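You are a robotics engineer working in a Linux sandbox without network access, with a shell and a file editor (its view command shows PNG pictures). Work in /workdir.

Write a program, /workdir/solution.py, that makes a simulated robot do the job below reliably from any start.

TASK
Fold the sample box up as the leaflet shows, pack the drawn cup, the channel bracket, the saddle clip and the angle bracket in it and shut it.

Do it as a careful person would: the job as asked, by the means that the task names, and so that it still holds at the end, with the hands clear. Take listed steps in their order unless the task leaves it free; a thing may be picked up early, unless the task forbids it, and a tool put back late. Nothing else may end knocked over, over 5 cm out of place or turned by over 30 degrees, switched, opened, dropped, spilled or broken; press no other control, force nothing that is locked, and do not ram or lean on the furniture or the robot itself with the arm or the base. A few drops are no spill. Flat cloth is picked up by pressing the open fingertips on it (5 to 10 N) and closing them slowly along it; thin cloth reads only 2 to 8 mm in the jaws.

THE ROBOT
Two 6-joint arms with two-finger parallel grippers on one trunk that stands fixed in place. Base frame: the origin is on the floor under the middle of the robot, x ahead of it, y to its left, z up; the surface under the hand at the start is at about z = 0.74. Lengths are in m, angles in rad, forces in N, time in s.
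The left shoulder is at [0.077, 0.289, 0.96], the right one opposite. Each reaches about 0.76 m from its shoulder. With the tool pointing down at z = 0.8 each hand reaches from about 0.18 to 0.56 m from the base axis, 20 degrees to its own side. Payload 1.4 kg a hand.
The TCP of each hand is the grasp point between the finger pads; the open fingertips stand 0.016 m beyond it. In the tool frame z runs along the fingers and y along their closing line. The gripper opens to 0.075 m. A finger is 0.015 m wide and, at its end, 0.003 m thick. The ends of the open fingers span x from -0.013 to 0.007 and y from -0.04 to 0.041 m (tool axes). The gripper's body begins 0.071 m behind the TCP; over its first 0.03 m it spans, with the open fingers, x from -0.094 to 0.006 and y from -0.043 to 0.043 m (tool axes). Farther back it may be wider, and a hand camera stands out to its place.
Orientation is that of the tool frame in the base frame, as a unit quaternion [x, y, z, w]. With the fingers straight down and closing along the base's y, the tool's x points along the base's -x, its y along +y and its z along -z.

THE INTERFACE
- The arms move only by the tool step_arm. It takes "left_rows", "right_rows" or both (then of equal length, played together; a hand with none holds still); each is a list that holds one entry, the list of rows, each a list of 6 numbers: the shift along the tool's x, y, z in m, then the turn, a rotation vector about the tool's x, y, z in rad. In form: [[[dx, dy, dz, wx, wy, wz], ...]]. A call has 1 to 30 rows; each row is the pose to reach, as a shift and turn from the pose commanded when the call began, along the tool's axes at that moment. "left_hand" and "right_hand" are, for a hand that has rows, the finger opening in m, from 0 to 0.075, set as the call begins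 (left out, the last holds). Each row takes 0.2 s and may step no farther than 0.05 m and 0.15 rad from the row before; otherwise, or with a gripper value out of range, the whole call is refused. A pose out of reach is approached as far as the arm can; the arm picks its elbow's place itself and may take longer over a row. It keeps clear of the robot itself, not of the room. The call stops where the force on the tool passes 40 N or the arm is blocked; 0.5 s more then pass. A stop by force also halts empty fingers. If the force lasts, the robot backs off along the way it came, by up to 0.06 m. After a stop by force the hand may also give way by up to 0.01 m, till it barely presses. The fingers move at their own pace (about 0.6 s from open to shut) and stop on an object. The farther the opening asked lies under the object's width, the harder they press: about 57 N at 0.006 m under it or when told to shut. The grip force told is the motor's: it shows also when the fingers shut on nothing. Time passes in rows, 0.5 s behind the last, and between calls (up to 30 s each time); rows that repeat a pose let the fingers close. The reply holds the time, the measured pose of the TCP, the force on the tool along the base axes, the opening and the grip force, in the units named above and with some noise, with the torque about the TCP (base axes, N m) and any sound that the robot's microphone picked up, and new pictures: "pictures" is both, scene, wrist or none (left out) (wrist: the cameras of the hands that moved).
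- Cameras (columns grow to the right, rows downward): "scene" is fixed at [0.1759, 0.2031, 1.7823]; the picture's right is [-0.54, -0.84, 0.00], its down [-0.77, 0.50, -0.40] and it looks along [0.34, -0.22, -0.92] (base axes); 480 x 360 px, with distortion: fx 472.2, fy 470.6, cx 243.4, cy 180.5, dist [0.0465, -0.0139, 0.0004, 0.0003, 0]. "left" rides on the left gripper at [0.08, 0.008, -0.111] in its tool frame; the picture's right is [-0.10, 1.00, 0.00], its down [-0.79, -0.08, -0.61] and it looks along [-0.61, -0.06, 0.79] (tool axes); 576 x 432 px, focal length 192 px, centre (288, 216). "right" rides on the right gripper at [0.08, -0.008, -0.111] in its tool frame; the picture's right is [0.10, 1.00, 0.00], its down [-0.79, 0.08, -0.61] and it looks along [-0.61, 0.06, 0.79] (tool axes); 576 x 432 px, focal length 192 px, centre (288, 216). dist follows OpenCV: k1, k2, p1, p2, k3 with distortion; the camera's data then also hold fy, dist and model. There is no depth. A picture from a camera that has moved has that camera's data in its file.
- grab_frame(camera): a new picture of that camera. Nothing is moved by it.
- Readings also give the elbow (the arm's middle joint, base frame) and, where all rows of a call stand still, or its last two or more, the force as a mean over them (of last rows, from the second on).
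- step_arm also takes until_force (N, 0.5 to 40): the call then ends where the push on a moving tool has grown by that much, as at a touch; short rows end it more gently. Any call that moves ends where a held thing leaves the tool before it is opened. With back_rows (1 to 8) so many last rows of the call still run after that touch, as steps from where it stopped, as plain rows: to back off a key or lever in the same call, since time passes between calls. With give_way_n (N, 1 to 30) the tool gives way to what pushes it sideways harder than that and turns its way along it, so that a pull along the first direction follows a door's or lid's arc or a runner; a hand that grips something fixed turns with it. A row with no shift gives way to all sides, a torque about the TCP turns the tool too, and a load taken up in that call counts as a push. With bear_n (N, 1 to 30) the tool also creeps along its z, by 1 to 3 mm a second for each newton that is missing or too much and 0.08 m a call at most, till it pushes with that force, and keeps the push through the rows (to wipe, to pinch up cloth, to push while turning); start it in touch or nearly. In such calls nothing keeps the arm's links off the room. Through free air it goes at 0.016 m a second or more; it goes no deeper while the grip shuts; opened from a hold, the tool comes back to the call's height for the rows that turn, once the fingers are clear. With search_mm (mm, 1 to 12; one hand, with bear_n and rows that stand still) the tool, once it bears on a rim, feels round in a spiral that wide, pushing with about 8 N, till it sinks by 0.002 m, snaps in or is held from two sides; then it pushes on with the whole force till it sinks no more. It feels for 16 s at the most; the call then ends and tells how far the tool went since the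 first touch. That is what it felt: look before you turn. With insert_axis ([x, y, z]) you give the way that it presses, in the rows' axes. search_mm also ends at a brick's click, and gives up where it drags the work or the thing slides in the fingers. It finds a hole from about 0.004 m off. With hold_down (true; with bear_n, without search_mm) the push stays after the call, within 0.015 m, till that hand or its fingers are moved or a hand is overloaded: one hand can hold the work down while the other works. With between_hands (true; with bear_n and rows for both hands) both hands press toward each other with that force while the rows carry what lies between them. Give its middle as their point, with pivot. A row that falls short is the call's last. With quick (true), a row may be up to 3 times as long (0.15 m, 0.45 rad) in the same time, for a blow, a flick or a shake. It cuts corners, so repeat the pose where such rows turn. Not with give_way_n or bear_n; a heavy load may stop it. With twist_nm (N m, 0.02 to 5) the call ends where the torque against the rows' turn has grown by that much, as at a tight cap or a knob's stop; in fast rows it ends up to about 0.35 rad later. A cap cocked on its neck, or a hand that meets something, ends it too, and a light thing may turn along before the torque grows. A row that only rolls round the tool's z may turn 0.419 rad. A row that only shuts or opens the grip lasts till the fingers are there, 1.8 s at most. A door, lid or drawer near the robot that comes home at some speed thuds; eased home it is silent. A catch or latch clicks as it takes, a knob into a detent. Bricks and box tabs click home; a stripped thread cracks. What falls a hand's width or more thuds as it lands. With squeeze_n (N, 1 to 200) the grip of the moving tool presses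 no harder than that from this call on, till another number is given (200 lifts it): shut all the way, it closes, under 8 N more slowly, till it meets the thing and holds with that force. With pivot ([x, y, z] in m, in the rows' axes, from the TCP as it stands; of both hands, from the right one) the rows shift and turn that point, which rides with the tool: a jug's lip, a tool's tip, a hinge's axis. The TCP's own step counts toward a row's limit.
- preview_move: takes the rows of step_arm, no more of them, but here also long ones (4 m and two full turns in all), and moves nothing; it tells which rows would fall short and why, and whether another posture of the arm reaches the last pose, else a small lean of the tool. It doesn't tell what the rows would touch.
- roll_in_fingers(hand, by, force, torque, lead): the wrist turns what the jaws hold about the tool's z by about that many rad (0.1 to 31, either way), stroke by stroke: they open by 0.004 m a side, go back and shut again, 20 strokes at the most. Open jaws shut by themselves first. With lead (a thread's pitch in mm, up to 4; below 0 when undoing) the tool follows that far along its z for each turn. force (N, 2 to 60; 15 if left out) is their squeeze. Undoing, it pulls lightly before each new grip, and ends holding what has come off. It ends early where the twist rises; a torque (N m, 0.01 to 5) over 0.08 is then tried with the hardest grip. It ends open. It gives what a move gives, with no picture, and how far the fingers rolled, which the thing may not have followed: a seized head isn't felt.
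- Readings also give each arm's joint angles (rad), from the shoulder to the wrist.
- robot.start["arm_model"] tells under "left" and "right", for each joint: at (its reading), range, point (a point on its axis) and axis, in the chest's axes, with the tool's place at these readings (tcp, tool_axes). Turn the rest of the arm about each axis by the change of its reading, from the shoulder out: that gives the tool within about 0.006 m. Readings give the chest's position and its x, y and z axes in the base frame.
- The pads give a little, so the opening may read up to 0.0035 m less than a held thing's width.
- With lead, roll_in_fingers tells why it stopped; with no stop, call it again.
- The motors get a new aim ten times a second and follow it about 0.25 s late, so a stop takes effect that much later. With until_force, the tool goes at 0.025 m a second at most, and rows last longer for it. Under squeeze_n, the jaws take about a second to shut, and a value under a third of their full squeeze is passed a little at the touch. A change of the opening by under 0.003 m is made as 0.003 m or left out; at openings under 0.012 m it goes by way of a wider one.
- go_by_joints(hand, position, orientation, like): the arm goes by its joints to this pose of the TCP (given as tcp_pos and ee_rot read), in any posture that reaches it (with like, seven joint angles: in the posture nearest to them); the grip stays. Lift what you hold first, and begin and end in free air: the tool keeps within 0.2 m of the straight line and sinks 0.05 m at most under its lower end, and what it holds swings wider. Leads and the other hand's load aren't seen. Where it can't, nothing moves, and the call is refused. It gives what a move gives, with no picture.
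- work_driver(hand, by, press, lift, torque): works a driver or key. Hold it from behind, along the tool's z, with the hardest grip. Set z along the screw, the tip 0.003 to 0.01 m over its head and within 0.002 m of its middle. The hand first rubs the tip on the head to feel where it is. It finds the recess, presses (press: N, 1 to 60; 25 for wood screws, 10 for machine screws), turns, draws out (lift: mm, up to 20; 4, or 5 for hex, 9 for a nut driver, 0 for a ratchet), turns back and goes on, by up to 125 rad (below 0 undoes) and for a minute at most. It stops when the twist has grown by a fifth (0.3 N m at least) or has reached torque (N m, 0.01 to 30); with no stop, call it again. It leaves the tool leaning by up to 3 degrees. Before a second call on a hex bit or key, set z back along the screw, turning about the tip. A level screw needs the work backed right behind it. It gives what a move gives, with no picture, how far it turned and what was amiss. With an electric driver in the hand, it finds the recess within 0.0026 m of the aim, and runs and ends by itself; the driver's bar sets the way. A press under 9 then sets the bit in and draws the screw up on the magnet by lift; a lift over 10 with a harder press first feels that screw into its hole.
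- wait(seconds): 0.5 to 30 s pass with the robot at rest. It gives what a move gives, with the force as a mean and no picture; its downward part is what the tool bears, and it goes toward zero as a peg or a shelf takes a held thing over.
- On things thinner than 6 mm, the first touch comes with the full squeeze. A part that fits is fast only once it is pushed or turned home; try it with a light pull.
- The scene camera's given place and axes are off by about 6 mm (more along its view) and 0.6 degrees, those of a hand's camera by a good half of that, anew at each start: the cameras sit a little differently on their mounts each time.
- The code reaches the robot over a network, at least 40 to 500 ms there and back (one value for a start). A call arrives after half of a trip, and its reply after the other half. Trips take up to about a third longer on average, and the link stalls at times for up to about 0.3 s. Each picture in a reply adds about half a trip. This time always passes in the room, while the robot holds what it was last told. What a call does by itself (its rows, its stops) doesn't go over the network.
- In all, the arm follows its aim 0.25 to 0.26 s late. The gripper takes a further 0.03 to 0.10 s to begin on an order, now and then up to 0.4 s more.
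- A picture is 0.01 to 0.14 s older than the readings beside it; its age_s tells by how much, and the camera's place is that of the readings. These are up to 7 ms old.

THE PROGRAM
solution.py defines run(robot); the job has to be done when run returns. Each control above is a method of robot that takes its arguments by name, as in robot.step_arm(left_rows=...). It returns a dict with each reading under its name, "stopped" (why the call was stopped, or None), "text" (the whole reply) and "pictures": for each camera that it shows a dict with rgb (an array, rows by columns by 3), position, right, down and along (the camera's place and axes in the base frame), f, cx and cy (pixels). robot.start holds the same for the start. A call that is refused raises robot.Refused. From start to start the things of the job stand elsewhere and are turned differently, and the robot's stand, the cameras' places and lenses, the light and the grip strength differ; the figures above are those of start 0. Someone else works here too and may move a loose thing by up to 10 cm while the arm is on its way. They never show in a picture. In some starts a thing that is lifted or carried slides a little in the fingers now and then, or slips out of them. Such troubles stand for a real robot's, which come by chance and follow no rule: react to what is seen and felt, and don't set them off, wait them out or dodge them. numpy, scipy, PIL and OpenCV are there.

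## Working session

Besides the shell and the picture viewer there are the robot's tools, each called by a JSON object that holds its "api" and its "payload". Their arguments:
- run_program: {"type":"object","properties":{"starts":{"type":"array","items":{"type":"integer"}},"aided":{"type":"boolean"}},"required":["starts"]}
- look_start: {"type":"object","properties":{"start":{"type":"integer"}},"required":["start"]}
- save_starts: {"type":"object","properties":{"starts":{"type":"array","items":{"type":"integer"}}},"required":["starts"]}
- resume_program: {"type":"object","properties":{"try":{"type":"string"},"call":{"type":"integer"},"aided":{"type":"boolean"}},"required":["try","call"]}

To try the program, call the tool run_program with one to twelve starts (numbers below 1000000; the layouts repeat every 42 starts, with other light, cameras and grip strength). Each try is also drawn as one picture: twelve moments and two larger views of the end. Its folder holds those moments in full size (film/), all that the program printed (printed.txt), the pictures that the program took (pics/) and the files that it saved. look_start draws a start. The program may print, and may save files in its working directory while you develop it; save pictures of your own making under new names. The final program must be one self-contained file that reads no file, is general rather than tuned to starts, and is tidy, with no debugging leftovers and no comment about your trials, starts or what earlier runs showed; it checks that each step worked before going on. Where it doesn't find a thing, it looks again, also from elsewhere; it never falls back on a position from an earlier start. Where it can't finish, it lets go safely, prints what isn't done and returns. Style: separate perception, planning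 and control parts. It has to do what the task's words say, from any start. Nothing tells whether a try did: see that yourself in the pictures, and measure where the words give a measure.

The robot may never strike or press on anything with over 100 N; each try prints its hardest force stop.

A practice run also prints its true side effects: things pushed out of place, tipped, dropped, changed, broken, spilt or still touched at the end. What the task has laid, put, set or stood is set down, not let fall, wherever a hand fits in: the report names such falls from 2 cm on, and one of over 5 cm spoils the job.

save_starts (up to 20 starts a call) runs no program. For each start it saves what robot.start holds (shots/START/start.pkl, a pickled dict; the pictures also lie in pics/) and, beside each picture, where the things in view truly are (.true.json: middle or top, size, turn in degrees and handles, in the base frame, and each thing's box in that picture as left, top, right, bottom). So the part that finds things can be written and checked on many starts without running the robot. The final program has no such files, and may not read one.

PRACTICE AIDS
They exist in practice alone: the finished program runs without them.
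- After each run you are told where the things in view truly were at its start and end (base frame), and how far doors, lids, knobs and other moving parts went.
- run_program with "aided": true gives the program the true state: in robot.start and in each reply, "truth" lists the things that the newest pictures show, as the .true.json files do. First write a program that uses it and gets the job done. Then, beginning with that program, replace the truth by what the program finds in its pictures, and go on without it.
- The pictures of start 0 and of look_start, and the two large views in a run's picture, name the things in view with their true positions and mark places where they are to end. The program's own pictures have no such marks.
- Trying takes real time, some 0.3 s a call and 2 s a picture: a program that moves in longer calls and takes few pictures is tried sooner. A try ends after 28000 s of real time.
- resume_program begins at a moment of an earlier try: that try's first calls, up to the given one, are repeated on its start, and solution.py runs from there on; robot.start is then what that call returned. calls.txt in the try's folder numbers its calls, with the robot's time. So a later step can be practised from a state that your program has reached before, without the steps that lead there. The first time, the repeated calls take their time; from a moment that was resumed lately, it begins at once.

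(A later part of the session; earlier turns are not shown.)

```bash
cd /workdir; cat src/s3_view.py src/s4_boxfit.py; cat tmp/v1.py
```

```text
# ======================================================================================== perception: pictures

CARD_TINT = np.array([0.69, 0.03])


def tints(rgb):
    """How red against blue, and how green, each pixel is, whatever its brightness."""
    r, g, b = np.moveaxis(np.log(rgb + 8), -1, 0)
    return r - b, g - (r + b) / 2


def table_tint(pictures):
    """A camera's colour cast: the common bluish tint that has the card's tint at its known distance."""
    rgb = np.vstack([cv2.blur(picture, (3, 3))[::2, ::2].reshape(-1, 3) for picture in pictures]).astype(np.float32)
    red, green = tints(rgb[rgb.max(1) > 70])
    counts, reds, greens = np.histogram2d(red, green, (170, 30), ((-0.7, 1.0), (-0.1, 0.2)))
    counts = cv2.GaussianBlur(counts, (0, 0), 3, sigmaY=2) ** 0.5
    di, dj = np.round(CARD_TINT * 100).astype(int)
    score = counts[:62, :-dj] * (counts[di:di + 62, dj:] + 0.1)
    i, j = np.unravel_index(score.argmax(), score.shape)
    return np.array([reds[i], greens[j]]) + 0.005


def ramp(x, low, high):
    return np.clip((x - low) / (high - low), 0, 1)


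def pick(image, pixels, beyond=0.0):
    """The image's values at pixel places that have any shape."""
    grid = np.clip(pixels, -9, 9999).astype(np.float32).reshape(-1, max(1, pixels.shape[-2]), 2)
    if not grid.size:
        return np.zeros(pixels.shape[:-1] + image.shape[2:])
    values = cv2.remap(image, grid, None, cv2.INTER_LINEAR, borderValue=(beyond,) * 4)
    return values.reshape(pixels.shape[:-1] + image.shape[2:])


class View:
    """A picture with its camera's pose (eye, R) and with what each pixel seems to show."""

    def __init__(self, camera, shot, tint, joints=None, drift=None):
        self.camera, self.joints, self.drift, self.wobble = camera, joints, drift, np.zeros(6)
        self.told = np.array(shot['position'], float), np.column_stack([shot['right'], shot['down'], shot['along']])
        self.eye, self.R = self.told
        self.focal, self.centre = np.array([shot['f'], shot.get('fy', shot['f'])]), np.array([shot['cx'], shot['cy']]) - 0.5
        self.rgb = shot['rgb']
        if shot.get('dist') is not None:
            matrix = np.vstack([np.c_[np.diag(self.focal), self.centre], (0, 0, 1)])
            self.rgb = cv2.undistort(self.rgb, matrix, np.array(shot['dist'], float))
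        rgb = cv2.GaussianBlur(self.rgb.astype(np.float32), (0, 0), 0.7)
        red, green = tints(cv2.GaussianBlur(rgb, (0, 0), 0.7))
        self.hue = ((red - tint[0]) / CARD_TINT[0]).astype(np.float32)
        plain = ramp(abs(green - tint[1] - CARD_TINT[1] * self.hue), 0.13, 0.07)
        self.bright = rgb.mean(2)
        self.card = (ramp(self.hue, 0.62, 0.8) * plain * ramp(self.bright, 12, 24)).astype(np.float32)
        self.table = (ramp(self.hue, 0.3, 0.15) * plain * ramp(self.bright, 25, 45)).astype(np.float32)
        not_card = rgb[..., 2] + 8 - (rgb[..., 0] + 8) * np.exp(-tint[0] - CARD_TINT[0])
        self.layers = np.dstack([self.card, self.table, not_card, np.log(self.bright + 8)]).astype(np.float32)
        self.free, self.edge_ways = np.ones_like(self.card), None

    def mask(self, balls):
        """Marks the pixels in which the robot, given as spheres, is in the way."""
        rows, columns = self.card.shape
        rays = self.rays(np.dstack(np.meshgrid(np.arange(1.5, columns, 4), np.arange(1.5, rows, 4))))
        to_ball = balls[:, :3] - self.eye
        cosine = np.sqrt(np.maximum(1 - ((balls[:, 3] + 0.004) / np.linalg.norm(to_ball, axis=1)) ** 2, 0))
        hidden = (rays @ (to_ball / np.linalg.norm(to_ball, axis=1)[:, None]).T > cosine).any(2)
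        hidden = cv2.resize(hidden.astype(np.uint8), (columns, rows), interpolation=cv2.INTER_NEAREST)
        surely_work = cv2.erode(((self.card + self.table > 0.8) & (self.bright > 50)).astype(np.uint8), np.ones((7, 7)))
        self.free = ((hidden == 0) | (surely_work == 1)).astype(np.float32)

    def rays(self, pixels):
        flat = (pixels - self.centre) / self.focal
        rays = np.concatenate([flat, np.ones_like(flat[..., :1])], -1) @ self.R.T
        return rays / np.linalg.norm(rays, axis=-1, keepdims=True)

    def project(self, places):
        seen = (places - self.eye) @ self.R
        depth = seen[..., 2:]
        return np.where(depth > 0.02, self.centre + self.focal * seen[..., :2] / np.maximum(depth, 0.02), -999)

    def pixel_slope(self, places, normals):
        """How fast each place's pixel moves along its normal in the picture when the place moves in the room."""
        seen = (places - self.eye) @ self.R
        scaled = normals * self.focal / seen[:, 2:]
        return np.c_[scaled, -(scaled * seen[:, :2]).sum(1) / seen[:, 2]] @ self.R.T


class Calibration:
    """How the true arms and cameras differ from their readings: joint offsets, flex under weight, play, and camera mounts."""
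    PARTS = {'left': slice(0, 12), 'right': slice(12, 24), 'scene': slice(24, 30), 'flex': slice(30, 36)}
    FLEX = np.array([0.0, 0.0011, 0.0034, 0.007, 0.012, 0.0])
    PLAY = np.array([0.0024, 0.0, 0.0, 0.0, 0.0, 0.0])
    SPREAD = np.r_[([0.03] * 6 + [0.003] * 3 + [0.005] * 3) * 2, [0.008] * 3, [0.01] * 3, 1e-6, 0.0006, 0.001, 0.004, 0.006, 0.001]

    def __init__(self):
        self.values = np.zeros(36)

    def joint_error(self, hand, q, drift):
        """True angles less read ones; drift tells, from -1 to 1, which way each joint last moved."""
        flex = (self.FLEX + self.values[self.PARTS['flex']]) * Posture(hand, q).weight_torque()
        return self.values[self.PARTS[hand]][:6] + flex - self.PLAY * drift

    def place(self, view):
        """Puts the view's camera where it truly was. Returns how it shifts and turns with the values, and with the view's own wobble."""
        eye, R = view.told
        part = self.PARTS[view.camera]
        own, slope = self.values[part], np.zeros((6, 36))
        if view.camera == 'scene':
            wobble_slope = np.eye(6) * 0.3
            own = own + wobble_slope @ view.wobble
            view.eye, view.R = eye + own[:3], rotation(own[3:]) @ R
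            slope[:, part] = np.eye(6)
            return slope, wobble_slope
        read = Posture(view.camera, view.joints)
        true = Posture(view.camera, view.joints + self.joint_error(view.camera, view.joints, view.drift) + view.wobble)
        view.eye = true.p + true.R @ (read.R.T @ (eye - read.p) + own[6:9])
        view.R = true.R @ rotation(own[9:]) @ read.R.T @ R
        jacobian = true.jacobian(view.eye)
        slope[:, part] = np.c_[jacobian, np.kron(np.eye(2), true.R)]
        slope[:, self.PARTS['flex']] = jacobian * read.weight_torque()
        return slope, jacobian


# ======================================================================================== perception: box

class BoxEdges:
    """The box's outline as a view should show it, each point with the best edge that the picture has within reach (pixels)."""

    def __init__(self, view, box, reach, panels=None):
        turns, shifts = box.frames
        keep = np.arange(len(EDGE_PANEL)) if panels is None else np.flatnonzero(panels[EDGE_PANEL])
        turn = turns[EDGE_PANEL[keep]]
        middle = np.einsum('nij,nj->ni', turn, EDGE_PLACE[keep]) + shifts[EDGE_PANEL[keep]]
        shown = pick(view.free, view.project(middle)) > 0.99
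        keep, turn, middle = keep[shown], turn[shown], middle[shown]
        outward, sight = np.einsum('nij,nj->ni', turn, EDGE_OUTWARD[keep]), view.eye - middle
        distance = np.linalg.norm(sight, axis=1)
        rim_shown = (sight * outward).sum(1) > 0
        lift = turn[:, :, 2] * (np.sign((sight * turn[:, :, 2]).sum(1)) * np.where(rim_shown, -CARD, CARD) / 2)[:, None]
        place, along = middle + lift, np.cross(turn[:, :, 2], outward)
        across = np.cross(along, sight)
        across *= (np.sign((across * (lift + 0.01 * outward)).sum(1)) / np.linalg.norm(across, axis=1))[:, None]
        probes = np.vstack([place + offset * across for offset in (-0.0006, 0.0015, 0.005)])
        depth, which = (a.reshape(3, -1) for a in box.first_hit(view.eye, probes - view.eye))
        on_table = (which[1:] < 0).all(0)
        seen = (which[0] == EDGE_PANEL[keep]) & ((depth[1] - 1) * distance > 0.008) & (on_table | (which[1:] >= 0).all(0))
        dark_rim = EDGE_CUT[keep] & ((sight * outward).sum(1) > 0.3 * distance)

        self.place, self.panel, self.on_table = place[seen], EDGE_PANEL[keep][seen], on_table[seen]
        self.pixel = view.project(self.place)
        tangent = view.project(self.place + 0.001 * along[seen]) - self.pixel
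        length = np.linalg.norm(tangent, axis=1) + 1e-9
        tangent /= length[:, None]
        self.normal = tangent[:, ::-1] * (1, -1)
        self.normal *= np.sign(((view.project(self.place + 0.001 * across[seen]) - self.pixel) * self.normal).sum(1))[:, None]
        self.offset, self.strength, known = self.search(view, tangent, dark_rim[seen], int(reach))
        self.weight = np.minimum(length, 1) * known * np.where(self.on_table, 1, 0.6)

    def search(self, view, tangent, dark_rim, reach):
        steps = np.arange(-reach - 6, reach + 7)
        line = self.pixel[:, None] + self.normal[:, None] * steps[:, None]
        card, table, not_card, light = np.moveaxis(sum(pick(view.layers, line + k * tangent[:, None]) for k in (-2, 0, 2)) / 3, -1, 0)
        free = pick(view.free, line)

        def at(values, shift):
            return values[:, 6 + shift:values.shape[1] - 6 + shift]

        card_within = np.maximum(at(card, -2), at(card, -5)) * (1 - at(table, -3))
        silhouette = (at(not_card, 1) - at(not_card, -1)) / (0.5 * np.maximum(at(not_card, 3), 0) + 12) * card_within * (1 - at(card, 3))
        step = at(light, 1) - at(light, -1)
        shading = np.where(dark_rim[:, None], step / 0.3, abs(step) / 0.15) * at(card, 3) * (1 - at(table, -2))
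        strength = np.maximum(np.where(self.on_table[:, None], silhouette, shading), 0) * at(free, 3) * at(free, -3)
        best = (strength * np.exp(-0.5 * (steps[6:-6] / reach) ** 2))[:, 1:-1].argmax(1) + 1
        before, peak, after = (strength[np.arange(len(best)), best + k] for k in (-1, 0, 1))
        offset = best - reach + np.clip(0.5 * (before - after) / np.minimum(before - 2 * peak + after, -1e-6), -1, 1)
        lit = (light[:, reach + 9:reach + 12].max(1) > np.log(36)) | ~self.on_table
        return offset, np.minimum(peak, 1), (free[:, reach + 3:reach + 10].min(1) > 0.99) & lit

    def agreement(self, blur):
        return ramp(self.strength, 0.15, 0.6) * np.exp(-0.5 * (self.offset / blur) ** 2)


def box_score(views, box):
    """Grows with each outline point that the pictures bear out and falls with each that they do not."""
    edges = [BoxEdges(view, box, 7) for view in views]
    return sum(e.weight @ (e.agreement(3.0) - 0.4) for e in edges)


def box_quality(views, box, panels=None):
    """The share of the outline in sight that the pictures bear out, and how much of it is in sight."""
    edges = [BoxEdges(view, box, 4, panels) for view in views]
    amount = sum(e.weight.sum() for e in edges)
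    return sum(e.weight @ e.agreement(1.8) for e in edges) / (amount + 1), amount


def search_box(views, box, radius, yaws):
    """The place within radius, and the yaw, at which most of the box's card falls on card in the pictures."""
    cell = 0.004
    faces = (box.faces() - box.middle) @ rz(box.yaw)
    levels = np.round(faces[:, 2] / 0.02).astype(int)
    span, reach = int(np.hypot(*faces[:, :2].T).max() / cell) + 2, int(radius / cell)
    offsets = np.arange(-span - reach, span + reach + 1) * cell
    grid = box.middle + np.stack([*np.meshgrid(offsets, offsets, indexing='ij'), np.zeros((len(offsets),) * 2)], -1)
    maps = {level: sum(pick((2 * view.card - 1) * view.free * ramp(view.bright + 40 * view.card, 30, 50), view.project(grid + 0.02 * level * UP))
                       for view in views).astype(np.float32) for level in np.unique(levels)}
    best = (-np.inf, box)
    for yaw in yaws:
        cells = np.round((faces @ rz(yaw).T)[:, :2] / cell).astype(int) + span
        score = 0
        for level, evidence in maps.items():
            stamp = np.zeros((2 * span + 1,) * 2, np.float32)
            np.add.at(stamp, tuple(cells[levels == level].T), 1)
            score = score + cv2.matchTemplate(evidence, cv2.blur(stamp, (3, 3)), cv2.TM_CCORR)
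        if score.max() > best[0]:
            shift = (np.array(np.unravel_index(score.argmax(), score.shape)) - reach) * cell
            best = (score.max(), box.changed(box.middle[:2] + shift, yaw))
    return best[1]


def search_folds(views, box, ranges):
    """Tries all combinations of the given folds and keeps the one that fits best, in doubt the one that was expected.

    ranges: {panels that fold alike: angles}.
    """
    def merit(folds):
        surprise = sum(abs(angle - box.folds[name]) for name, angle in folds.items())
        return box_score(views, box.changed(folds=folds)) - min(surprise / 30, 1.5)

    tries = [{name: angle for names, angle in zip(ranges, angles) for name in names} for angles in itertools.product(*ranges.values())]
    return box.changed(folds=max(tries, key=merit))


def fit_box(views, box, calibration, reaches, shift=0.005, folds=None, wobble=0.004, panels=None, calibrate=False):
    """Least squares on the outline for the box's pose and folds, each view's wobble and, if asked, the calibration.

    shift (m), folds ({panel: degrees}) and wobble (rad) tell how far each is expected to be off.
    """
    names = [panel.name for panel in PANELS]
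    spread = np.r_[shift, shift, shift / 0.15, [rad((folds or {}).get(name, 1.0 if box.folds[name] else 0.3)) for name in names],
                   Calibration.SPREAD * (1 if calibrate else 1e-4), np.full(6 * len(views), wobble)]
    first = 3 + len(names)
    change = np.r_[np.zeros(first), calibration.values * calibrate, np.concatenate([view.wobble for view in views])]
    for reach in reaches:
        turns, shifts = box.frames
        axes = np.array([turn @ panel.axis for panel, turn in zip(PANELS, turns)]) * box.mirror
        pivots = np.array([turn @ panel.pivot for panel, turn in zip(PANELS, turns)]) + shifts
        blocks = []
        for i, view in enumerate(views):
            by_calibration, by_wobble = calibration.place(view)
            edges = BoxEdges(view, box, reach, panels)
            good = (edges.strength > 0.25) & (edges.weight > 0)
            place = edges.place[good]
            slope = view.pixel_slope(place, edges.normal[good])
            by_camera = -np.c_[slope, np.cross(place - view.eye, slope)]
            by_folds = (np.cross(axes, place[:, None] - pivots) * slope[:, None]).sum(2) * CARRIED.T[edges.panel[good]]
            rows = np.c_[slope[:, :2], np.cross(place - box.middle, slope)[:, 2], by_folds, by_camera @ by_calibration, by_camera @ by_wobble]
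            columns = np.r_[:first + 36, first + 36 + 6 * i + np.arange(6)]
            blocks.append((rows, columns, edges.offset[good], (edges.weight * edges.strength)[good]))
        step = np.zeros(len(spread))
        for scale in np.array([0.6, 0.4, 0.25, 0.2]) * reach:
            normal, right = np.diag(spread ** -2), -change / spread ** 2
            for rows, columns, offset, weight in blocks:
                weighted = rows.T * (weight / (1 + ((offset - rows @ step[columns]) / scale) ** 2) / max(1.0, scale) ** 2)
                normal[np.ix_(columns, columns)] += weighted @ rows
                right[columns] += weighted @ offset
            step = np.linalg.solve(normal, right)
        change += step
        box = box.changed(box.middle[:2] + step[:2], box.yaw + step[2],
                          {name: box.folds[name] + np.degrees(turn) for name, turn in zip(names, step[3:first]) if box.folds[name] or name in (folds or {})})
        calibration.values += step[first:first + 36] * calibrate
        for view, wobbled in zip(views, step[first + 36:].reshape(-1, 6)):
            view.wobble = view.wobble + wobbled
            calibration.place(view)
    return box


def track_box(views, box, calibration, searches):
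    """Follows the box from where it was last seen: its pose by the panels that stayed, then the folds that are searched for, then all."""
    loose = {name: 6.0 for ranges in searches for names in ranges for name in names}
    for view in views:
        view.wobble = np.zeros(6)
    box = fit_box(views, box, calibration, (10, 6, 4), wobble=0.002, panels=~CARRIED[[NUMBER[name] for name in loose]].any(0))
    for ranges in searches:
        box = search_folds(views, box, ranges)
    return fit_box(views, box, calibration, (5, 3, 3), shift=0.003, folds={**{name: 3.0 for name in NUMBER if box.folds[name]}, **loose}, wobble=0.003)


import sys
exec(open('/workdir/dev/off.py').read())
r=Run(sys.argv[1]); cal=Calibration(); cal.values[:]=r.dump['cal']; ims=[]
for tag in sys.argv[2:]:
    cam={'r':'right','l':'left','s':'scene'}[tag[0]]; i=int(tag[1:])
    n,seen,before,searches,after=next(l for l in r.dump['looks'] if (cam,i) in [tuple(x) for x in l[1]])
    v=r.view(cam,i,cal); b=mkbox(after); fit_box([v],b,cal,(4,3),shift=1e-4,wobble=0.004); ims.append(overlay(v,b,1.3 if cam!='scene' else 1.56))
tile(ims,2)
```

```bash
cd /workdir; python3 tmp/v1.py 056_start40 r31 r32 r33 r34
```

```text
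(no output)
```

View /workdir/tmp/a.png

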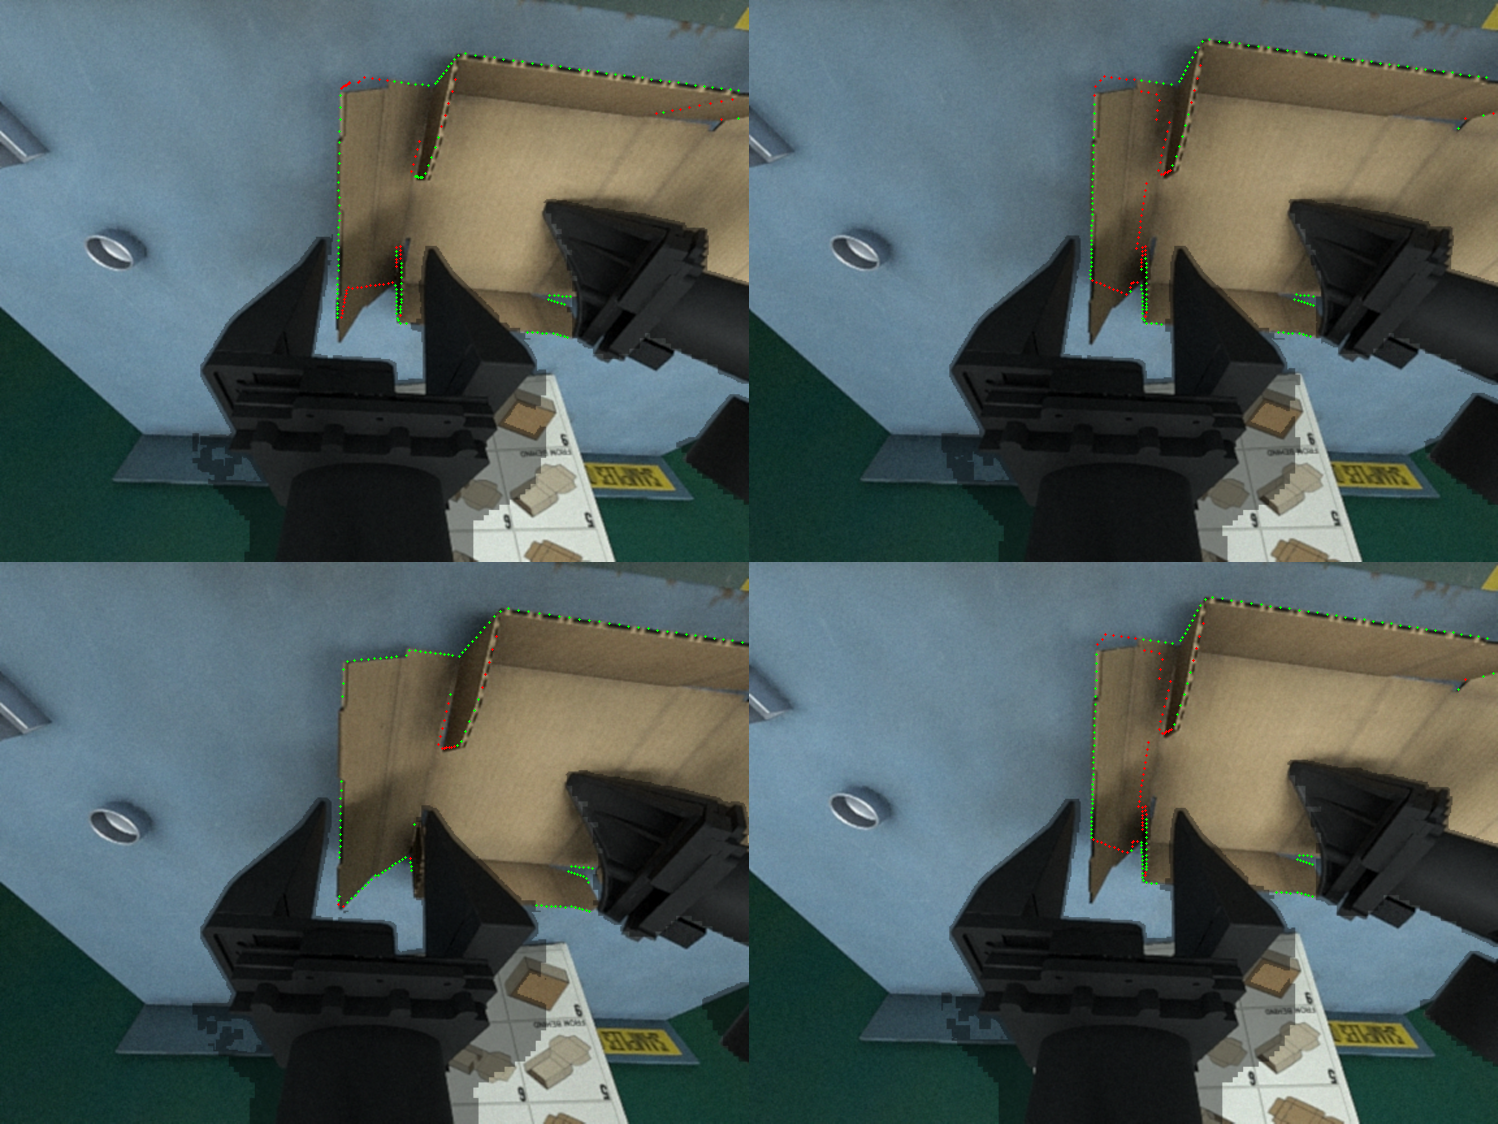

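```bash
cd /workdir; export X=1; python3 tmp/lg.py 056_start13 l 144 160 ls; echo; python3 tmp/lg.py 056_start8 l 189 193 ls; echo;  python3 tmp/lg.py 056_start0 r 198 220 ls;  echo; python3 tmp/lg.py 056_start0 r 239 247 ls; echo; python3 tmp/lg.py 055 l 474 499 lw
```

```text
144 s3 G 71,-55,23 at 71,-57,25 F 0,0,0 ft -6,-3,0 g74 rot 0,0,0 ap65 sl0.50 | 0
145 s1 G 71,-55,13 at 73,-56,14 F 0,0,0 ft 0,1,1 g74 rot 0,0,0 ap62 sl0.51 | 0
146 s1 G 71,-55,13 at 71,-58,13 F 0,0,0 ft 3,1,0 g74 rot 0,0,0 ap62 sl0.49 | 0
147 s1 G 71,-55,13 at 69,-54,10 F 0,0,0 ft 3,2,0 g74 rot 0,0,0 ap58 sl0.51 | 0
148 s1 G 71,-55,13 at 69,-54,11 F 0,0,0 ft 6,3,-1 g74 rot 0,0,0 ap58 sl0.52 | 0
149 s11 G 71,-55,3 at 70,-54,-2 F 0,0,-24 ft -2,1,25 g73 rot 0,0,0 ap55 sl0.54 | 0
150 s6 G 71,-55,3 at 70,-55,-3 F 0,0,-24 ft 0,1,24 g62 rot 0,1,0 ap55 sl0.54 | 0
151 s15 G 71,-55,3 at 77,-55,-5 F 0,0,-24 ft 4,1,14 g48 rot -2,0,0 ap55 sl0.99 | 22
152 s11 G 71,-55,33 at 71,-57,33 F 0,0,0 ft -1,0,-2 g74 rot 0,1,0 ap64 sl0.99 | 6
153 s4 G 71,-55,23 at 68,-54,26 F 0,0,0 ft -7,-2,0 g74 rot 0,0,0 ap62 sl0.51 | 6
154 s1 G 71,-55,13 at 69,-56,11 F 0,0,0 ft 0,0,1 g74 rot 0,0,0 ap60 sl0.51 | 6
155 s1 G 71,-55,13 at 71,-54,14 F 0,0,0 ft -3,-1,0 g74 rot 0,0,0 ap59 sl0.50 | 6
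156 s1 G 71,-55,13 at 73,-55,13 F 0,0,0 ft 4,2,0 g74 rot 0,0,0 ap60 sl0.51 | 6
157 s1 G 71,-55,13 at 68,-56,11 F 0,0,0 ft -1,0,0 g74 rot 1,0,0 ap61 sl0.52 | 6
158 s11 G 71,-55,3 at 72,-55,-3 F 0,0,-24 ft -4,-1,24 g74 rot -1,0,0 ap57 sl0.54 | 6
159 s6 G 71,-55,3 at 71,-55,-2 F 0,0,-24 ft -4,0,24 g60 rot 0,0,0 ap57 sl0.53 | 6
160 s18 G 71,-55,3 at 86,-54,-1 F 0,0,-24 ft 0,-1,0 g41 rot -4,-1,0 ap51 sl0.99 STOP 14

189 s4 G 71,-55,23 at 69,-55,24 F 0,0,0 ft -6,-2,0 g74 rot 0,0,0 ap65 sl0.51 | 6
190 s1 G 71,-55,13 at 70,-56,13 F 0,0,0 ft 0,0,1 g74 rot 0,0,0 ap63 sl0.53 | 6
191 s11 G 71,-55,3 at 70,-56,1 F 0,0,-24 ft -6,1,25 g74 rot 0,1,1 ap60 sl0.55 | 6
192 s6 G 71,-55,3 at 72,-55,0 F 0,0,-24 ft -2,0,26 g57 rot -1,1,1 ap60 sl0.55 | 6
193 s18 G 71,-55,3 at 86,-53,3 F 0,0,-24 ft 0,-1,2 g42 rot -3,-1,0 ap52 sl0.98 STOP 14

198 s3 G -71,-55,23 at -71,-55,22 F 0,0,0 ft 1,-1,2 g74 rot 0,0,0 ap78 sl0.78 | 0
199 s1 G -71,-55,13 at -73,-58,11 F 0,0,0 ft 0,-3,1 g74 rot 0,1,0 ap77 sl0.77 | 0
200 s1 G -71,-55,13 at -70,-53,13 F 0,0,0 ft 1,1,-2 g74 rot 0,0,0 ap74 sl0.78 | 0
201 s1 G -71,-55,13 at -71,-56,13 F 0,0,0 ft 2,3,-2 g74 rot 0,0,0 ap76 sl0.77 | 0
202 s11 G -71,-55,3 at -79,-61,-2 F 0,0,-24 ft -2,1,26 g74 rot -2,1,0 ap80 sl0.76 | 0
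203 s6 G -71,-55,3 at -77,-60,0 F 0,0,-24 ft -4,1,27 g71 rot -1,1,0 ap79 sl0.76 | 0
204 s15 G -71,-55,3 at -50,-54,-1 F 0,0,-24 ft 2,0,20 g20 rot 4,0,-1 ap57 sl0.89 | 0
205 s11 G -71,-55,33 at -71,-55,32 F 0,0,0 ft 0,0,-1 g74 rot -1,-1,0 ap67 sl0.73 | 0
206 s4 G -71,-55,23 at -69,-57,22 F 0,0,0 ft 2,1,-1 g74 rot 0,0,0 ap79 sl0.76 | 0
207 s1 G -71,-55,13 at -71,-56,12 F 0,0,0 ft 1,0,1 g74 rot 0,0,0 ap77 sl0.75 | 0
208 s1 G -71,-55,13 at -72,-56,12 F 0,0,0 ft 1,1,-2 g74 rot 0,0,0 ap78 sl0.75 | 0
209 s1 G -71,-55,13 at -71,-55,13 F 0,0,0 ft -1,0,0 g74 rot 0,0,0 ap76 sl0.75 | 0
210 s11 G -71,-55,3 at -78,-58,-1 F 0,0,-24 ft -2,1,25 g74 rot -2,0,0 ap79 sl0.74 | 0
211 s6 G -71,-55,3 at -77,-58,-2 F 0,0,-24 ft -4,1,26 g72 rot -1,1,0 ap80 sl0.74 | 0
212 s16 G -71,-55,3 at -50,-52,-1 F 0,0,-24 ft 3,1,18 g21 rot 4,0,-2 ap56 sl0.89 | 0
213 s11 G -71,-55,33 at -73,-54,32 F 0,0,0 ft 0,0,-2 g74 rot -1,-1,0 ap67 sl0.74 | 0
214 s3 G -71,-55,23 at -69,-57,23 F 0,0,0 ft 2,1,0 g74 rot 0,0,1 ap77 sl0.80 | 0
215 s1 G -71,-55,13 at -70,-56,13 F 0,0,0 ft 0,0,2 g74 rot 0,0,0 ap74 sl0.80 | 0
216 s1 G -71,-55,13 at -71,-55,12 F 0,0,0 ft 2,0,-1 g74 rot 0,0,0 ap74 sl0.79 | 0
217 s11 G -71,-55,3 at -79,-60,-1 F 0,0,-24 ft 0,0,26 g74 rot -2,1,0 ap79 sl0.78 | 0
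218 s6 G -71,-55,3 at -77,-59,-1 F 0,0,-24 ft 0,-1,27 g70 rot -1,1,0 ap78 sl0.78 | 0
219 s15 G -71,-55,3 at -53,-54,-1 F 0,0,-24 ft 3,0,20 g22 rot 3,0,-1 ap58 sl0.89 | 0
220 s11 G -71,-55,33 at -70,-55,33 F 0,0,0 ft 0,0,-1 g74 rot -1,0,0 ap67 sl0.73 | 0

239 s3 G -71,-55,23 at -71,-56,21 F 0,0,0 ft -1,1,2 g74 rot 0,0,0 ap77 sl0.77 | 0
240 s1 G -71,-55,13 at -73,-57,10 F 0,0,0 ft -1,-1,3 g74 rot 0,0,0 ap75 sl0.76 | 0
241 s1 G -71,-55,13 at -72,-56,12 F 0,0,0 ft 0,0,-2 g74 rot 0,0,0 ap74 sl0.77 | 0
242 s1 G -71,-55,13 at -68,-53,15 F 0,0,0 ft -1,1,0 g74 rot 0,0,0 ap72 sl0.78 | 0
243 s1 G -71,-55,13 at -70,-54,13 F 0,0,0 ft 0,1,2 g74 rot 0,0,0 ap73 sl0.77 | 0
244 s11 G -71,-55,3 at -79,-60,-1 F 0,0,-24 ft 0,1,27 g74 rot -2,1,0 ap79 sl0.75 | 0
245 s6 G -71,-55,3 at -76,-59,0 F 0,0,-24 ft -2,1,27 g68 rot -1,1,0 ap79 sl0.76 | 0
246 s15 G -71,-55,3 at -72,-56,3 F 0,0,-24 ft -3,0,24 g63 rot 0,1,-1 ap61 sl0.84 | 23
247 s11 G -71,-55,33 at -71,-52,33 F 0,0,0 ft 1,1,-2 g73 rot 0,0,0 ap63 sl0.74 | 6

474 s3 G -64,249,23 at -64,250,22 F 0,0,0 ft 1,0,1 g68 rot 0,0,0 ap379 sl0.81 | 0
475 s1 G -64,249,13 at -65,251,11 F 0,0,0 ft 0,0,2 g68 rot 0,0,0 ap380 sl0.79 | 0
476 s1 G -64,249,13 at -64,249,14 F 0,0,0 ft 0,1,-2 g68 rot 0,0,0 ap376 sl0.81 | 0
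477 s11 G -64,249,3 at -71,255,-2 F 0,0,-24 ft -1,1,25 g68 rot 1,1,0 ap381 sl0.78 | 0
478 s6 G -64,249,3 at -69,254,-1 F 0,0,-24 ft 0,0,26 g64 rot 1,1,0 ap380 sl0.78 | 0
479 s15 G -64,249,3 at -47,248,-2 F 0,0,-24 ft 2,0,20 g20 rot -3,0,1 ap393 sl0.91 | 0
480 s11 G -64,249,33 at -66,249,34 F 0,0,0 ft 0,-1,-2 g68 rot 1,-1,0 ap390 sl0.76 | 0
481 s4 G -64,249,23 at -64,251,23 F 0,0,0 ft 3,-1,-2 g68 rot 0,0,0 ap378 sl0.78 | 0
482 s1 G -64,249,13 at -65,251,11 F 0,0,0 ft 0,0,2 g68 rot 0,0,0 ap378 sl0.77 | 0
483 s1 G -64,249,13 at -66,249,12 F 0,0,0 ft -1,0,-3 g68 rot 0,0,0 ap377 sl0.78 | 0
484 s1 G -64,249,13 at -62,249,14 F 0,0,0 ft -1,0,-1 g68 rot 0,0,0 ap377 sl0.78 | 0
485 s1 G -64,249,13 at -63,248,14 F 0,0,0 ft 0,1,0 g68 rot 0,0,0 ap377 sl0.77 | 0
486 s11 G -64,249,3 at -71,255,-2 F 0,0,-24 ft 0,1,25 g68 rot 1,1,0 ap381 sl0.76 | 0
487 s6 G -64,249,3 at -70,255,-2 F 0,0,-24 ft 0,1,26 g64 rot 1,1,0 ap381 sl0.76 | 0
488 s16 G -64,249,3 at -51,249,-2 F 0,0,-24 ft 0,-1,19 g22 rot -2,0,1 ap392 sl0.90 | 0
489 s11 G -64,249,33 at -63,246,35 F 0,0,0 ft 0,0,-2 g68 rot 0,-1,0 ap389 sl0.77 | 0
490 s3 G -64,249,23 at -60,248,25 F 0,0,0 ft 1,-1,-1 g68 rot -1,0,0 ap378 sl0.82 | 0
491 g0 G -64,249,23 at -63,250,24 F 0,0,0 ft 2,-2,-1 g68 rot -1,0,0 ap379 sl0.82 | 0
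492 s1 G -64,249,13 at -65,251,13 F 0,0,0 ft 0,0,2 g68 rot 0,0,0 ap378 sl0.82 | 0
493 s1 G -64,249,13 at -65,248,12 F 0,0,0 ft 0,-1,2 g68 rot 0,0,0 ap377 sl0.82 | 0
494 s1 G -64,249,13 at -65,251,12 F 0,0,0 ft 1,-2,-2 g68 rot 0,0,0 ap379 sl0.81 | 0
495 s1 G -64,249,13 at -61,246,15 F 0,0,0 ft -1,2,0 g68 rot -1,-1,0 ap377 sl0.81 | 0
496 s11 G -64,249,3 at -70,254,-2 F 0,0,-24 ft 0,1,25 g68 rot 1,1,0 ap381 sl0.79 | 0
497 s6 G -64,249,3 at -69,254,-2 F 0,0,-24 ft 0,0,26 g65 rot 0,1,0 ap381 sl0.79 | 0
498 s15 G -64,249,3 at -65,249,1 F 0,0,-24 ft -2,0,22 g62 rot 0,1,1 ap391 sl0.87 | 27
499 s11 G -64,249,33 at -64,248,33 F 0,0,0 ft -2,0,-2 g68 rot 0,0,0 ap388 sl0.76 | 8
```

```bash
cd /workdir; cat src/s2b_parts.py src/s5_partfind.py; sed -n 1,60p dev/dry2.py
```

```text
# ======================================================================================== models: parts

class Shape:
    """A sheet-metal part as it stands, in mm: flat plates (corner, side, side), holes (x, y, radius) in its foot, and its grips.

    A grip is (x, y, angle of the closing line, width). The part looks the same after each turn by period.
    """

    def __init__(self, plates, holes, grips, period, rims=None):
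        self.plates, self.period = np.array(plates, float) / 1000, period
        self.grips = [(np.array([x, y, 0]) / 1000, rad(angle), width / 1000) for x, y, angle, width in grips]
        lines = []
        for corner, u, v in self.plates:
            lines += [(corner, u), (corner + v, u)] + ([] if rims else [(corner, v), (corner + u, v)])
        points = {}
        for start, line in lines:
            count = max(1, round(np.linalg.norm(line) / 0.005))
            for share in (np.arange(count) + 0.5) / count:
                points[tuple(np.round(start + share * line, 5))] = unit(line)
        self.corners = np.array([corner + a * u + b * v for corner, u, v in self.plates for a in (0, 1) for b in (0, 1)])
        self.holes = np.array([(x, y, 2, radius) for x, y, radius in holes]).reshape(-1, 4) / 1000
        self.edge, self.along = np.array(list(points)), np.array(list(points.values()))

    def in_sight(self, points, eye):
        """Which points, given like the eye in the part's own axes, no plate hides."""
        seen, sight = np.ones(len(points), bool), eye - points
        for corner, u, v in self.plates:
            normal = unit(np.cross(u, v))
            share = (corner - points) @ normal / (sight @ normal + 1e-12)
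            hit = points + share[:, None] * sight - corner
            a, b = hit @ u / (u @ u), hit @ v / (v @ v)
            seen &= ~((share * np.linalg.norm(sight, axis=1) > 0.002) & (abs(a - 0.5) < 0.5) & (abs(b - 0.5) < 0.5))
        return seen


def bent_strip(width, *profile):
    """The plates of a strip along y that is bent to the profile (x, z), ..."""
    return [((x0, -width / 2, z0), (x1 - x0, 0, z1 - z0), (0, width, 0)) for (x0, z0), (x1, z1) in zip(profile, profile[1:])]


def round_wall(radius, height, count=24):
    ring = [radius * heading(a) for a in np.linspace(0, 2 * np.pi, count + 1)]
    return [(a + UP, b - a, (height - 1) * UP) for a, b in zip(ring, ring[1:])]


PART_HEIGHT = 0.018
SHAPES = {
    'drawn cup': Shape(round_wall(19.3, 18), [], [(0, 0, angle, 40) for angle in range(0, 180, 15)], 0.1, rims=True),
    'channel bracket': Shape(bent_strip(46, (-14.2, 18), (-14.2, 1), (14.2, 1), (14.2, 18)), [(0, -12, 2.7), (0, 12, 2.7)],
                             [(0, 0, 0, 30), (14, 0, 90, 46), (-14, 0, 90, 46)], np.pi),
    'saddle clip': Shape(bent_strip(24, (-26, 1), (-11.6, 1), (-11.6, 17.5), (11.6, 17.5), (11.6, 1), (26, 1)), [(-19, 0, 2.7), (19, 0, 2.7)],
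                         [(0, 0, 0, 24), (0, 0, 90, 24)], np.pi),
    'angle bracket': Shape(bent_strip(32, (-17.2, 18), (-17.2, 1), (18, 1)), [(4, 0, 4)], [(-17, 0, 0, 2), (-17, 0, 90, 32)], 2 * np.pi)}


class Part:
    """Where a part stands: the middle of its foot, and its yaw. match tells how well the pictures bore that out."""

    def __init__(self, name, middle, yaw, match=1.0):
        self.name, self.shape, self.middle, self.yaw, self.match = name, SHAPES[name], np.array(middle, float), yaw, match

    def to_room(self, points):
        return self.middle + points @ rz(self.yaw).T

    def balls(self):
        """Small spheres along its edges."""
        return np.c_[self.to_room(self.shape.edge[::2]), np.full(len(self.shape.edge[::2]), 0.002)]


# ======================================================================================== perception: table and parts

CELL = 0.004
SQUARE = np.array([(i, j, 0) for i in (-1, 0, 1) for j in (-1, 0, 1)])
GRID = np.stack([*np.meshgrid(np.arange(0.1, 1.0, CELL), np.arange(-0.8, 0.8, CELL), indexing='ij'), np.full((225, 400), TABLE)], -1)


def disc(radius):
    size = 2 * int(radius / CELL) + 1
    return cv2.getStructuringElement(cv2.MORPH_ELLIPSE, (size, size))


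def from_above(views, layer, height=0.0):
    """A layer of the views, laid on the table's grid and averaged with the sharper views first; and how sharply each cell is seen."""
    total, weights = 0.0, 1e-6
    for view in views:
        pixels, sight = view.project(GRID + height * UP), view.eye - GRID
        distance = np.linalg.norm(sight, axis=2)
        weight = pick(view.free, pixels) * np.minimum((view.focal[0] * CELL / distance) ** 2 * (sight[..., 2] / distance) ** 2, 6)
        total, weights = total + weight * pick(layer(view), pixels), weights + weight
    return (total / weights).astype(np.float32), weights


def best_border(distance, evidence):
    """The distance beyond which the evidence sums highest, and that sum."""
    bins = np.arange(-1, 1, CELL)
    beyond = np.cumsum(np.histogram(distance, bins, weights=evidence)[0][::-1])[::-1]
    return bins[beyond.argmax()], beyond.max()


class Table:
    """The table's near and side edges, and spheres that cover what stands tall on it."""

    def __init__(self, views, box):
        blue, sharpness = from_above(views, lambda view: view.table)
        top = np.minimum(blue + from_above(views, lambda view: view.card)[0], 1)
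        evidence = (2 * top - 1) * (sharpness > 0.1)
        ahead = (GRID[..., 0] < 0.55) & (abs(GRID[..., 1]) < 0.5)
        borders = {yaw: best_border(GRID[ahead] @ heading(yaw), evidence[ahead]) for yaw in rad(np.arange(-25, 25, 0.5))}
        yaw = max(borders, key=lambda yaw: borders[yaw][1])
        self.normals = np.array([heading(yaw + turn) for turn in (0, np.pi / 2, -np.pi / 2)])
        strip = abs(GRID @ self.normals[0] - borders[yaw][0] - 0.15) < 0.15
        self.limits = np.array([borders[yaw][0]] + [best_border(GRID[strip] @ normal, evidence[strip])[0] for normal in self.normals[1:]])

        blank = box.first_hit(UP * 9, (GRID - UP * 9).reshape(-1, 3))[1].reshape(blue.shape) >= 0
        covered = (blue < 0.5) & (sharpness > 0.1) & (self.inset(GRID) > 0.02) & ~blank
        covered &= cv2.dilate(cv2.erode(covered.astype(np.uint8), disc(0.04)), disc(0.07)) == 1
        tops = (GRID + np.minimum(1.3 * CELL * np.cumsum(covered, 0), 0.22)[..., None] * UP)[::4, ::6][covered[::4, ::6]]
        self.tall = np.c_[np.vstack([tops, (2, 0, 0)]), np.full(len(tops) + 1, 0.01)]
        self.open = (cv2.dilate(covered.astype(np.uint8), disc(0.01)) == 0) & (self.inset(GRID) > 0.016) & (GRID[..., 0] < 0.88)

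    def inset(self, places):
        """How far places lie within the table's edges."""
        return (places @ self.normals.T - self.limits).min(-1)


def metal(view):
    """How much each pixel differs from table and card: by its colour, or by its brightness against its surroundings."""
    light = view.layers[..., 3]
    around = cv2.medianBlur((light * 40).astype(np.uint8), 41) / 40
    return np.maximum(ramp(view.hue, 0.1, 0.3), ramp(abs(light - around), 0.2, 0.4)).astype(np.float32) * (1 - view.card)


def likely_places(views, table, near=None, radius=0.0):
    """Places on the table at which something small stands out, the clearest first."""
    strange, sharpness = from_above(views, metal, PART_HEIGHT / 3)
    known = ((sharpness > 0.15) & table.open).astype(np.float32)
    inner, outer = (cv2.blur(strange * known, (size, size)) / (cv2.blur(known, (size, size)) + 0.05) for size in (9, 25))
    score = cv2.GaussianBlur(inner - 1.2 * outer, (0, 0), 1) * known * cv2.erode(table.open.astype(np.uint8), disc(0.008))
    if near is not None:
        score *= np.linalg.norm((GRID - near)[..., :2], axis=2) < radius
    peaks = (score > 0.12) & (score == cv2.dilate(score, disc(0.024)))
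    return list(GRID[peaks][np.argsort(-score[peaks])][:10])


def edge_ways(view):
    """For each pixel how clearly an edge runs there, as the doubled angle of its normal; then the brightness."""
    light = view.layers[..., 3]
    gx, gy = (cv2.Sobel(light, cv2.CV_32F, *order, scale=0.125) for order in ((1, 0), (0, 1)))
    xx, yy, xy = (cv2.GaussianBlur(product, (0, 0), 0.8) for product in (gx * gx, gy * gy, gx * gy))
    energy = xx + yy + max(0.0006, 3 * float(np.median((xx + yy)[view.table + view.card > 0.5])))
    return np.dstack([(xx - yy) / energy * view.free, 2 * xy / energy * view.free, light])


def part_scores(views, shape, places, yaw):
    """How well a shape at this yaw fits the views at each of some places that lie close together, from 0 to 1."""
    turn, total, count = rz(yaw), 0.0, 1e-6
    for view in views:
        eye = (view.eye - places.mean(0)) @ turn
        seen = shape.in_sight(shape.edge, eye)
        points = places[:, None] + shape.edge[seen] @ turn.T
        middle = points[len(points) // 2]
        tangent = view.project(middle + 0.001 * shape.along[seen] @ turn.T) - view.project(middle)
        weight, double = np.minimum(np.linalg.norm(tangent, axis=1), 1.2), 2 * np.arctan2(tangent[:, 1], tangent[:, 0])
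        ways = pick(view.edge_ways, view.project(points))
        total = total - (ways[..., 0] * np.cos(double) + ways[..., 1] * np.sin(double)) @ weight
        count += weight.sum()
        for hole in shape.holes[shape.in_sight(shape.holes[:, :3], eye)]:
            ring = turn @ hole[:3] + np.array([np.zeros(3)] + [heading(a) * (hole[3] + 0.0025) for a in np.arange(6) * np.pi / 3])
            light = pick(view.edge_ways, view.project(places[:, None] + ring))[..., 2]
            total = total + 8 * weight.mean() * ramp(np.median(light[:, 1:], axis=1) - light[:, 0], 0.1, 0.5)
            count += 8 * weight.mean()
    return total / count


def match_part(views, name, place):
    """The pose near a place in which the named part fits the sharpest views best."""
    def sharpness(view):
        sight = view.eye - place
        return pick(view.free, view.project(place + SQUARE * 0.025)).mean() ** 3 * view.focal[0] * sight[2] / (sight @ sight)

    views = sorted(views, key=sharpness)[-3:]
    views = [view for view in views if sharpness(view) >= 0.5 * sharpness(views[-1])]
    for view in views:
        if view.edge_ways is None:
            view.edge_ways = edge_ways(view)
    part, yaws = Part(name, place, 0, 0), np.arange(0, SHAPES[name].period, rad(7.5))
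    for step, count in ((0.0018, 8), (0.0007, 3)):
        places = part.middle + step * np.array([(i, j, 0) for i in range(-count, count + 1) for j in range(-count, count + 1)])
        scores = np.array([part_scores(views, part.shape, places, yaw) for yaw in yaws])
        i, j = np.unravel_index(scores.argmax(), scores.shape)
        part = Part(name, places[j], yaws[i], scores[i, j])
        yaws = part.yaw + rad(np.arange(-4.5, 5, 1.5))
    return part


def find_parts(views, names, places, least=0.4):
    """Shares out the places among the named parts, the best fit first."""
    found = {}
    for part in sorted((match_part(views, name, place) for name in names for place in places), key=lambda part: -part.match):
        apart = all(np.linalg.norm(part.middle - other.middle) > 0.024 for other in found.values())
        if part.match > least and apart and part.name not in found:
            found[part.name] = part
    return found


"""dry run of the job with perfect kinematics and scripted card"""
import glob,pickle,sys,time,traceback
for f in sorted(glob.glob('/workdir/src/s*.py')): exec(open(f).read())
np.set_printoptions(precision=2,suppress=True,linewidth=190)
L=pickle.load(open('/workdir/tmp/layouts.pkl','rb'))
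Calibration.FLEX*=0; Calibration.PLAY*=0; JOINT_LAG*=0; JOINT_STIFFNESS*=1e4
class Stub:
    class Refused(Exception): pass
    def __init__(s,st): s.start=dict(st,pictures={}); s.r=dict(s.start,stopped=None,text=""); s.t=0; s.calls=0; s.looks=0; s.width=0
    def step_arm(s,**k):
        s.calls+=1
        for h in SIDE:
            if h+'_rows' in k:
                d=np.array(k[h+'_rows'][0][-1]); p=np.array(s.r[h+'_tcp_pos']); R=Rotation.from_quat(s.r[h+'_ee_rot']).as_matrix(); p,R=p+R@d[:3],R@rotation(d[3:]); n=len(k[h+'_rows'][0])
                s.r[h+'_tcp_pos'],s.r[h+'_ee_rot'],s.r[h+'_joint angles']=p,Rotation.from_matrix(R).as_quat(),np.insert(joints_for(h,p,R)[0],2,0)
            if h+'_hand' in k: s.r[h+'_finger_gap']=max(k[h+'_hand'],s.width) if k[h+'_hand']!=0.02 or k.get('squeeze_n')!=16 else s.r[h+'_finger_gap']-0.007
        s.t+=0.2*n+0.7; return dict(s.r)
    def wait(s,seconds): s.t+=seconds; return dict(s.r)
    def go_by_joints(s,**k): return dict(s.r)
LABEL=['']; WORST={}
def worst(key,v):
    k=(LABEL[0],key); WORST[k]=min(WORST.get(k,9),v)
_aim=Arm.aim
def aim(s,p,R,F):
    worst('slack',s.slack(p,R)); out=_aim(s,p,R,F); b=Posture(s.hand,s.q_goal).balls(s.opening)
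    worst('arms',balls_apart(b,Posture(s.other.hand,s.other.q_goal).balls(s.other.opening))); worst('trunk',trunk_gap(b))
    if J.room.table is not None:
        worst('tall',balls_apart(b,J.room.table.tall))
        if LABEL[0].endswith('travel'): worst('room',J.room.gap_to(b))
    return out
Arm.aim=aim
def setf(**k): J.room.box=J.box.changed(folds={n.replace('_',' '):v for n,v in k.items()})
CUR=['']
def script(name,after=None,obj=None):
    f=getattr(obj,name) if obj else globals()[name]
    def g(*a,**k):
        old=LABEL[0]; LABEL[0]=STEP[0]+':'+CUR[0]+':'+name; r=f(*a,**k); LABEL[0]=old
        if after: after(*a)
        return r
    setattr(obj,name,g) if obj else globals().__setitem__(name,g)
STEP=['']
_fu=Job.fold_up
def fu(s,arm,name,*a): CUR[0]=name; _fu(s,arm,name,*a); CUR[0]=''
Job.fold_up=fu
script('stroke')
script('push_over',lambda *a:setf(**{CUR[0]:{'flap':69}.get(CUR[0],100 if 'wing' in CUR[0] else 88)}))
script('turn_ear',lambda a,b,n:setf(**{n:88}))
script('begin',lambda *a:setf(front=15,rim=8,inner=8),FrontLift); script('crease_rim',lambda *a:setf(front=52,rim=40,inner=8),FrontLift)
script('roll_over',lambda *a:setf(front=89,rim=76,inner=103)); script('press_rim',lambda *a:setattr(J.rig,'clicks',9))
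script('ease_back',lambda *a:setf(back=45,lid=10))
for n in ('drag','slide','lift_by_wing','sweep','straddle','tuck_in','set_down'): script(n)
script('travel',None,Job); script('hold',None,Job)
_take=take
def take(g): J.rig.robot.width=g.width; CARR.append(f"{g.part.name[:3]}{g.arm.hand[0]}{np.degrees(np.arccos(-g.axes[2,2])):.0f}/{np.degrees(wrap(g.part.yaw-J.room.parts[g.part.name].yaw)):.0f}"); r=_take(g); J.rig.robot.width=0; return r
script('take')
def look(s,arm,*a): s.rig.robot.looks+=1
Job.look=look; Eyes.view=lambda s,c:setattr(s.rig.robot,'looks',s.rig.robot.looks+1); Job.note_parts=lambda s,v,near=None:set(s.room.parts)
def dry(s,only=None,verbose=False):
    global J,CARR
    l=L[s]; WORST.clear(); CARR=[]; J=Job(Stub(l['start'])); t0=time.time()
```

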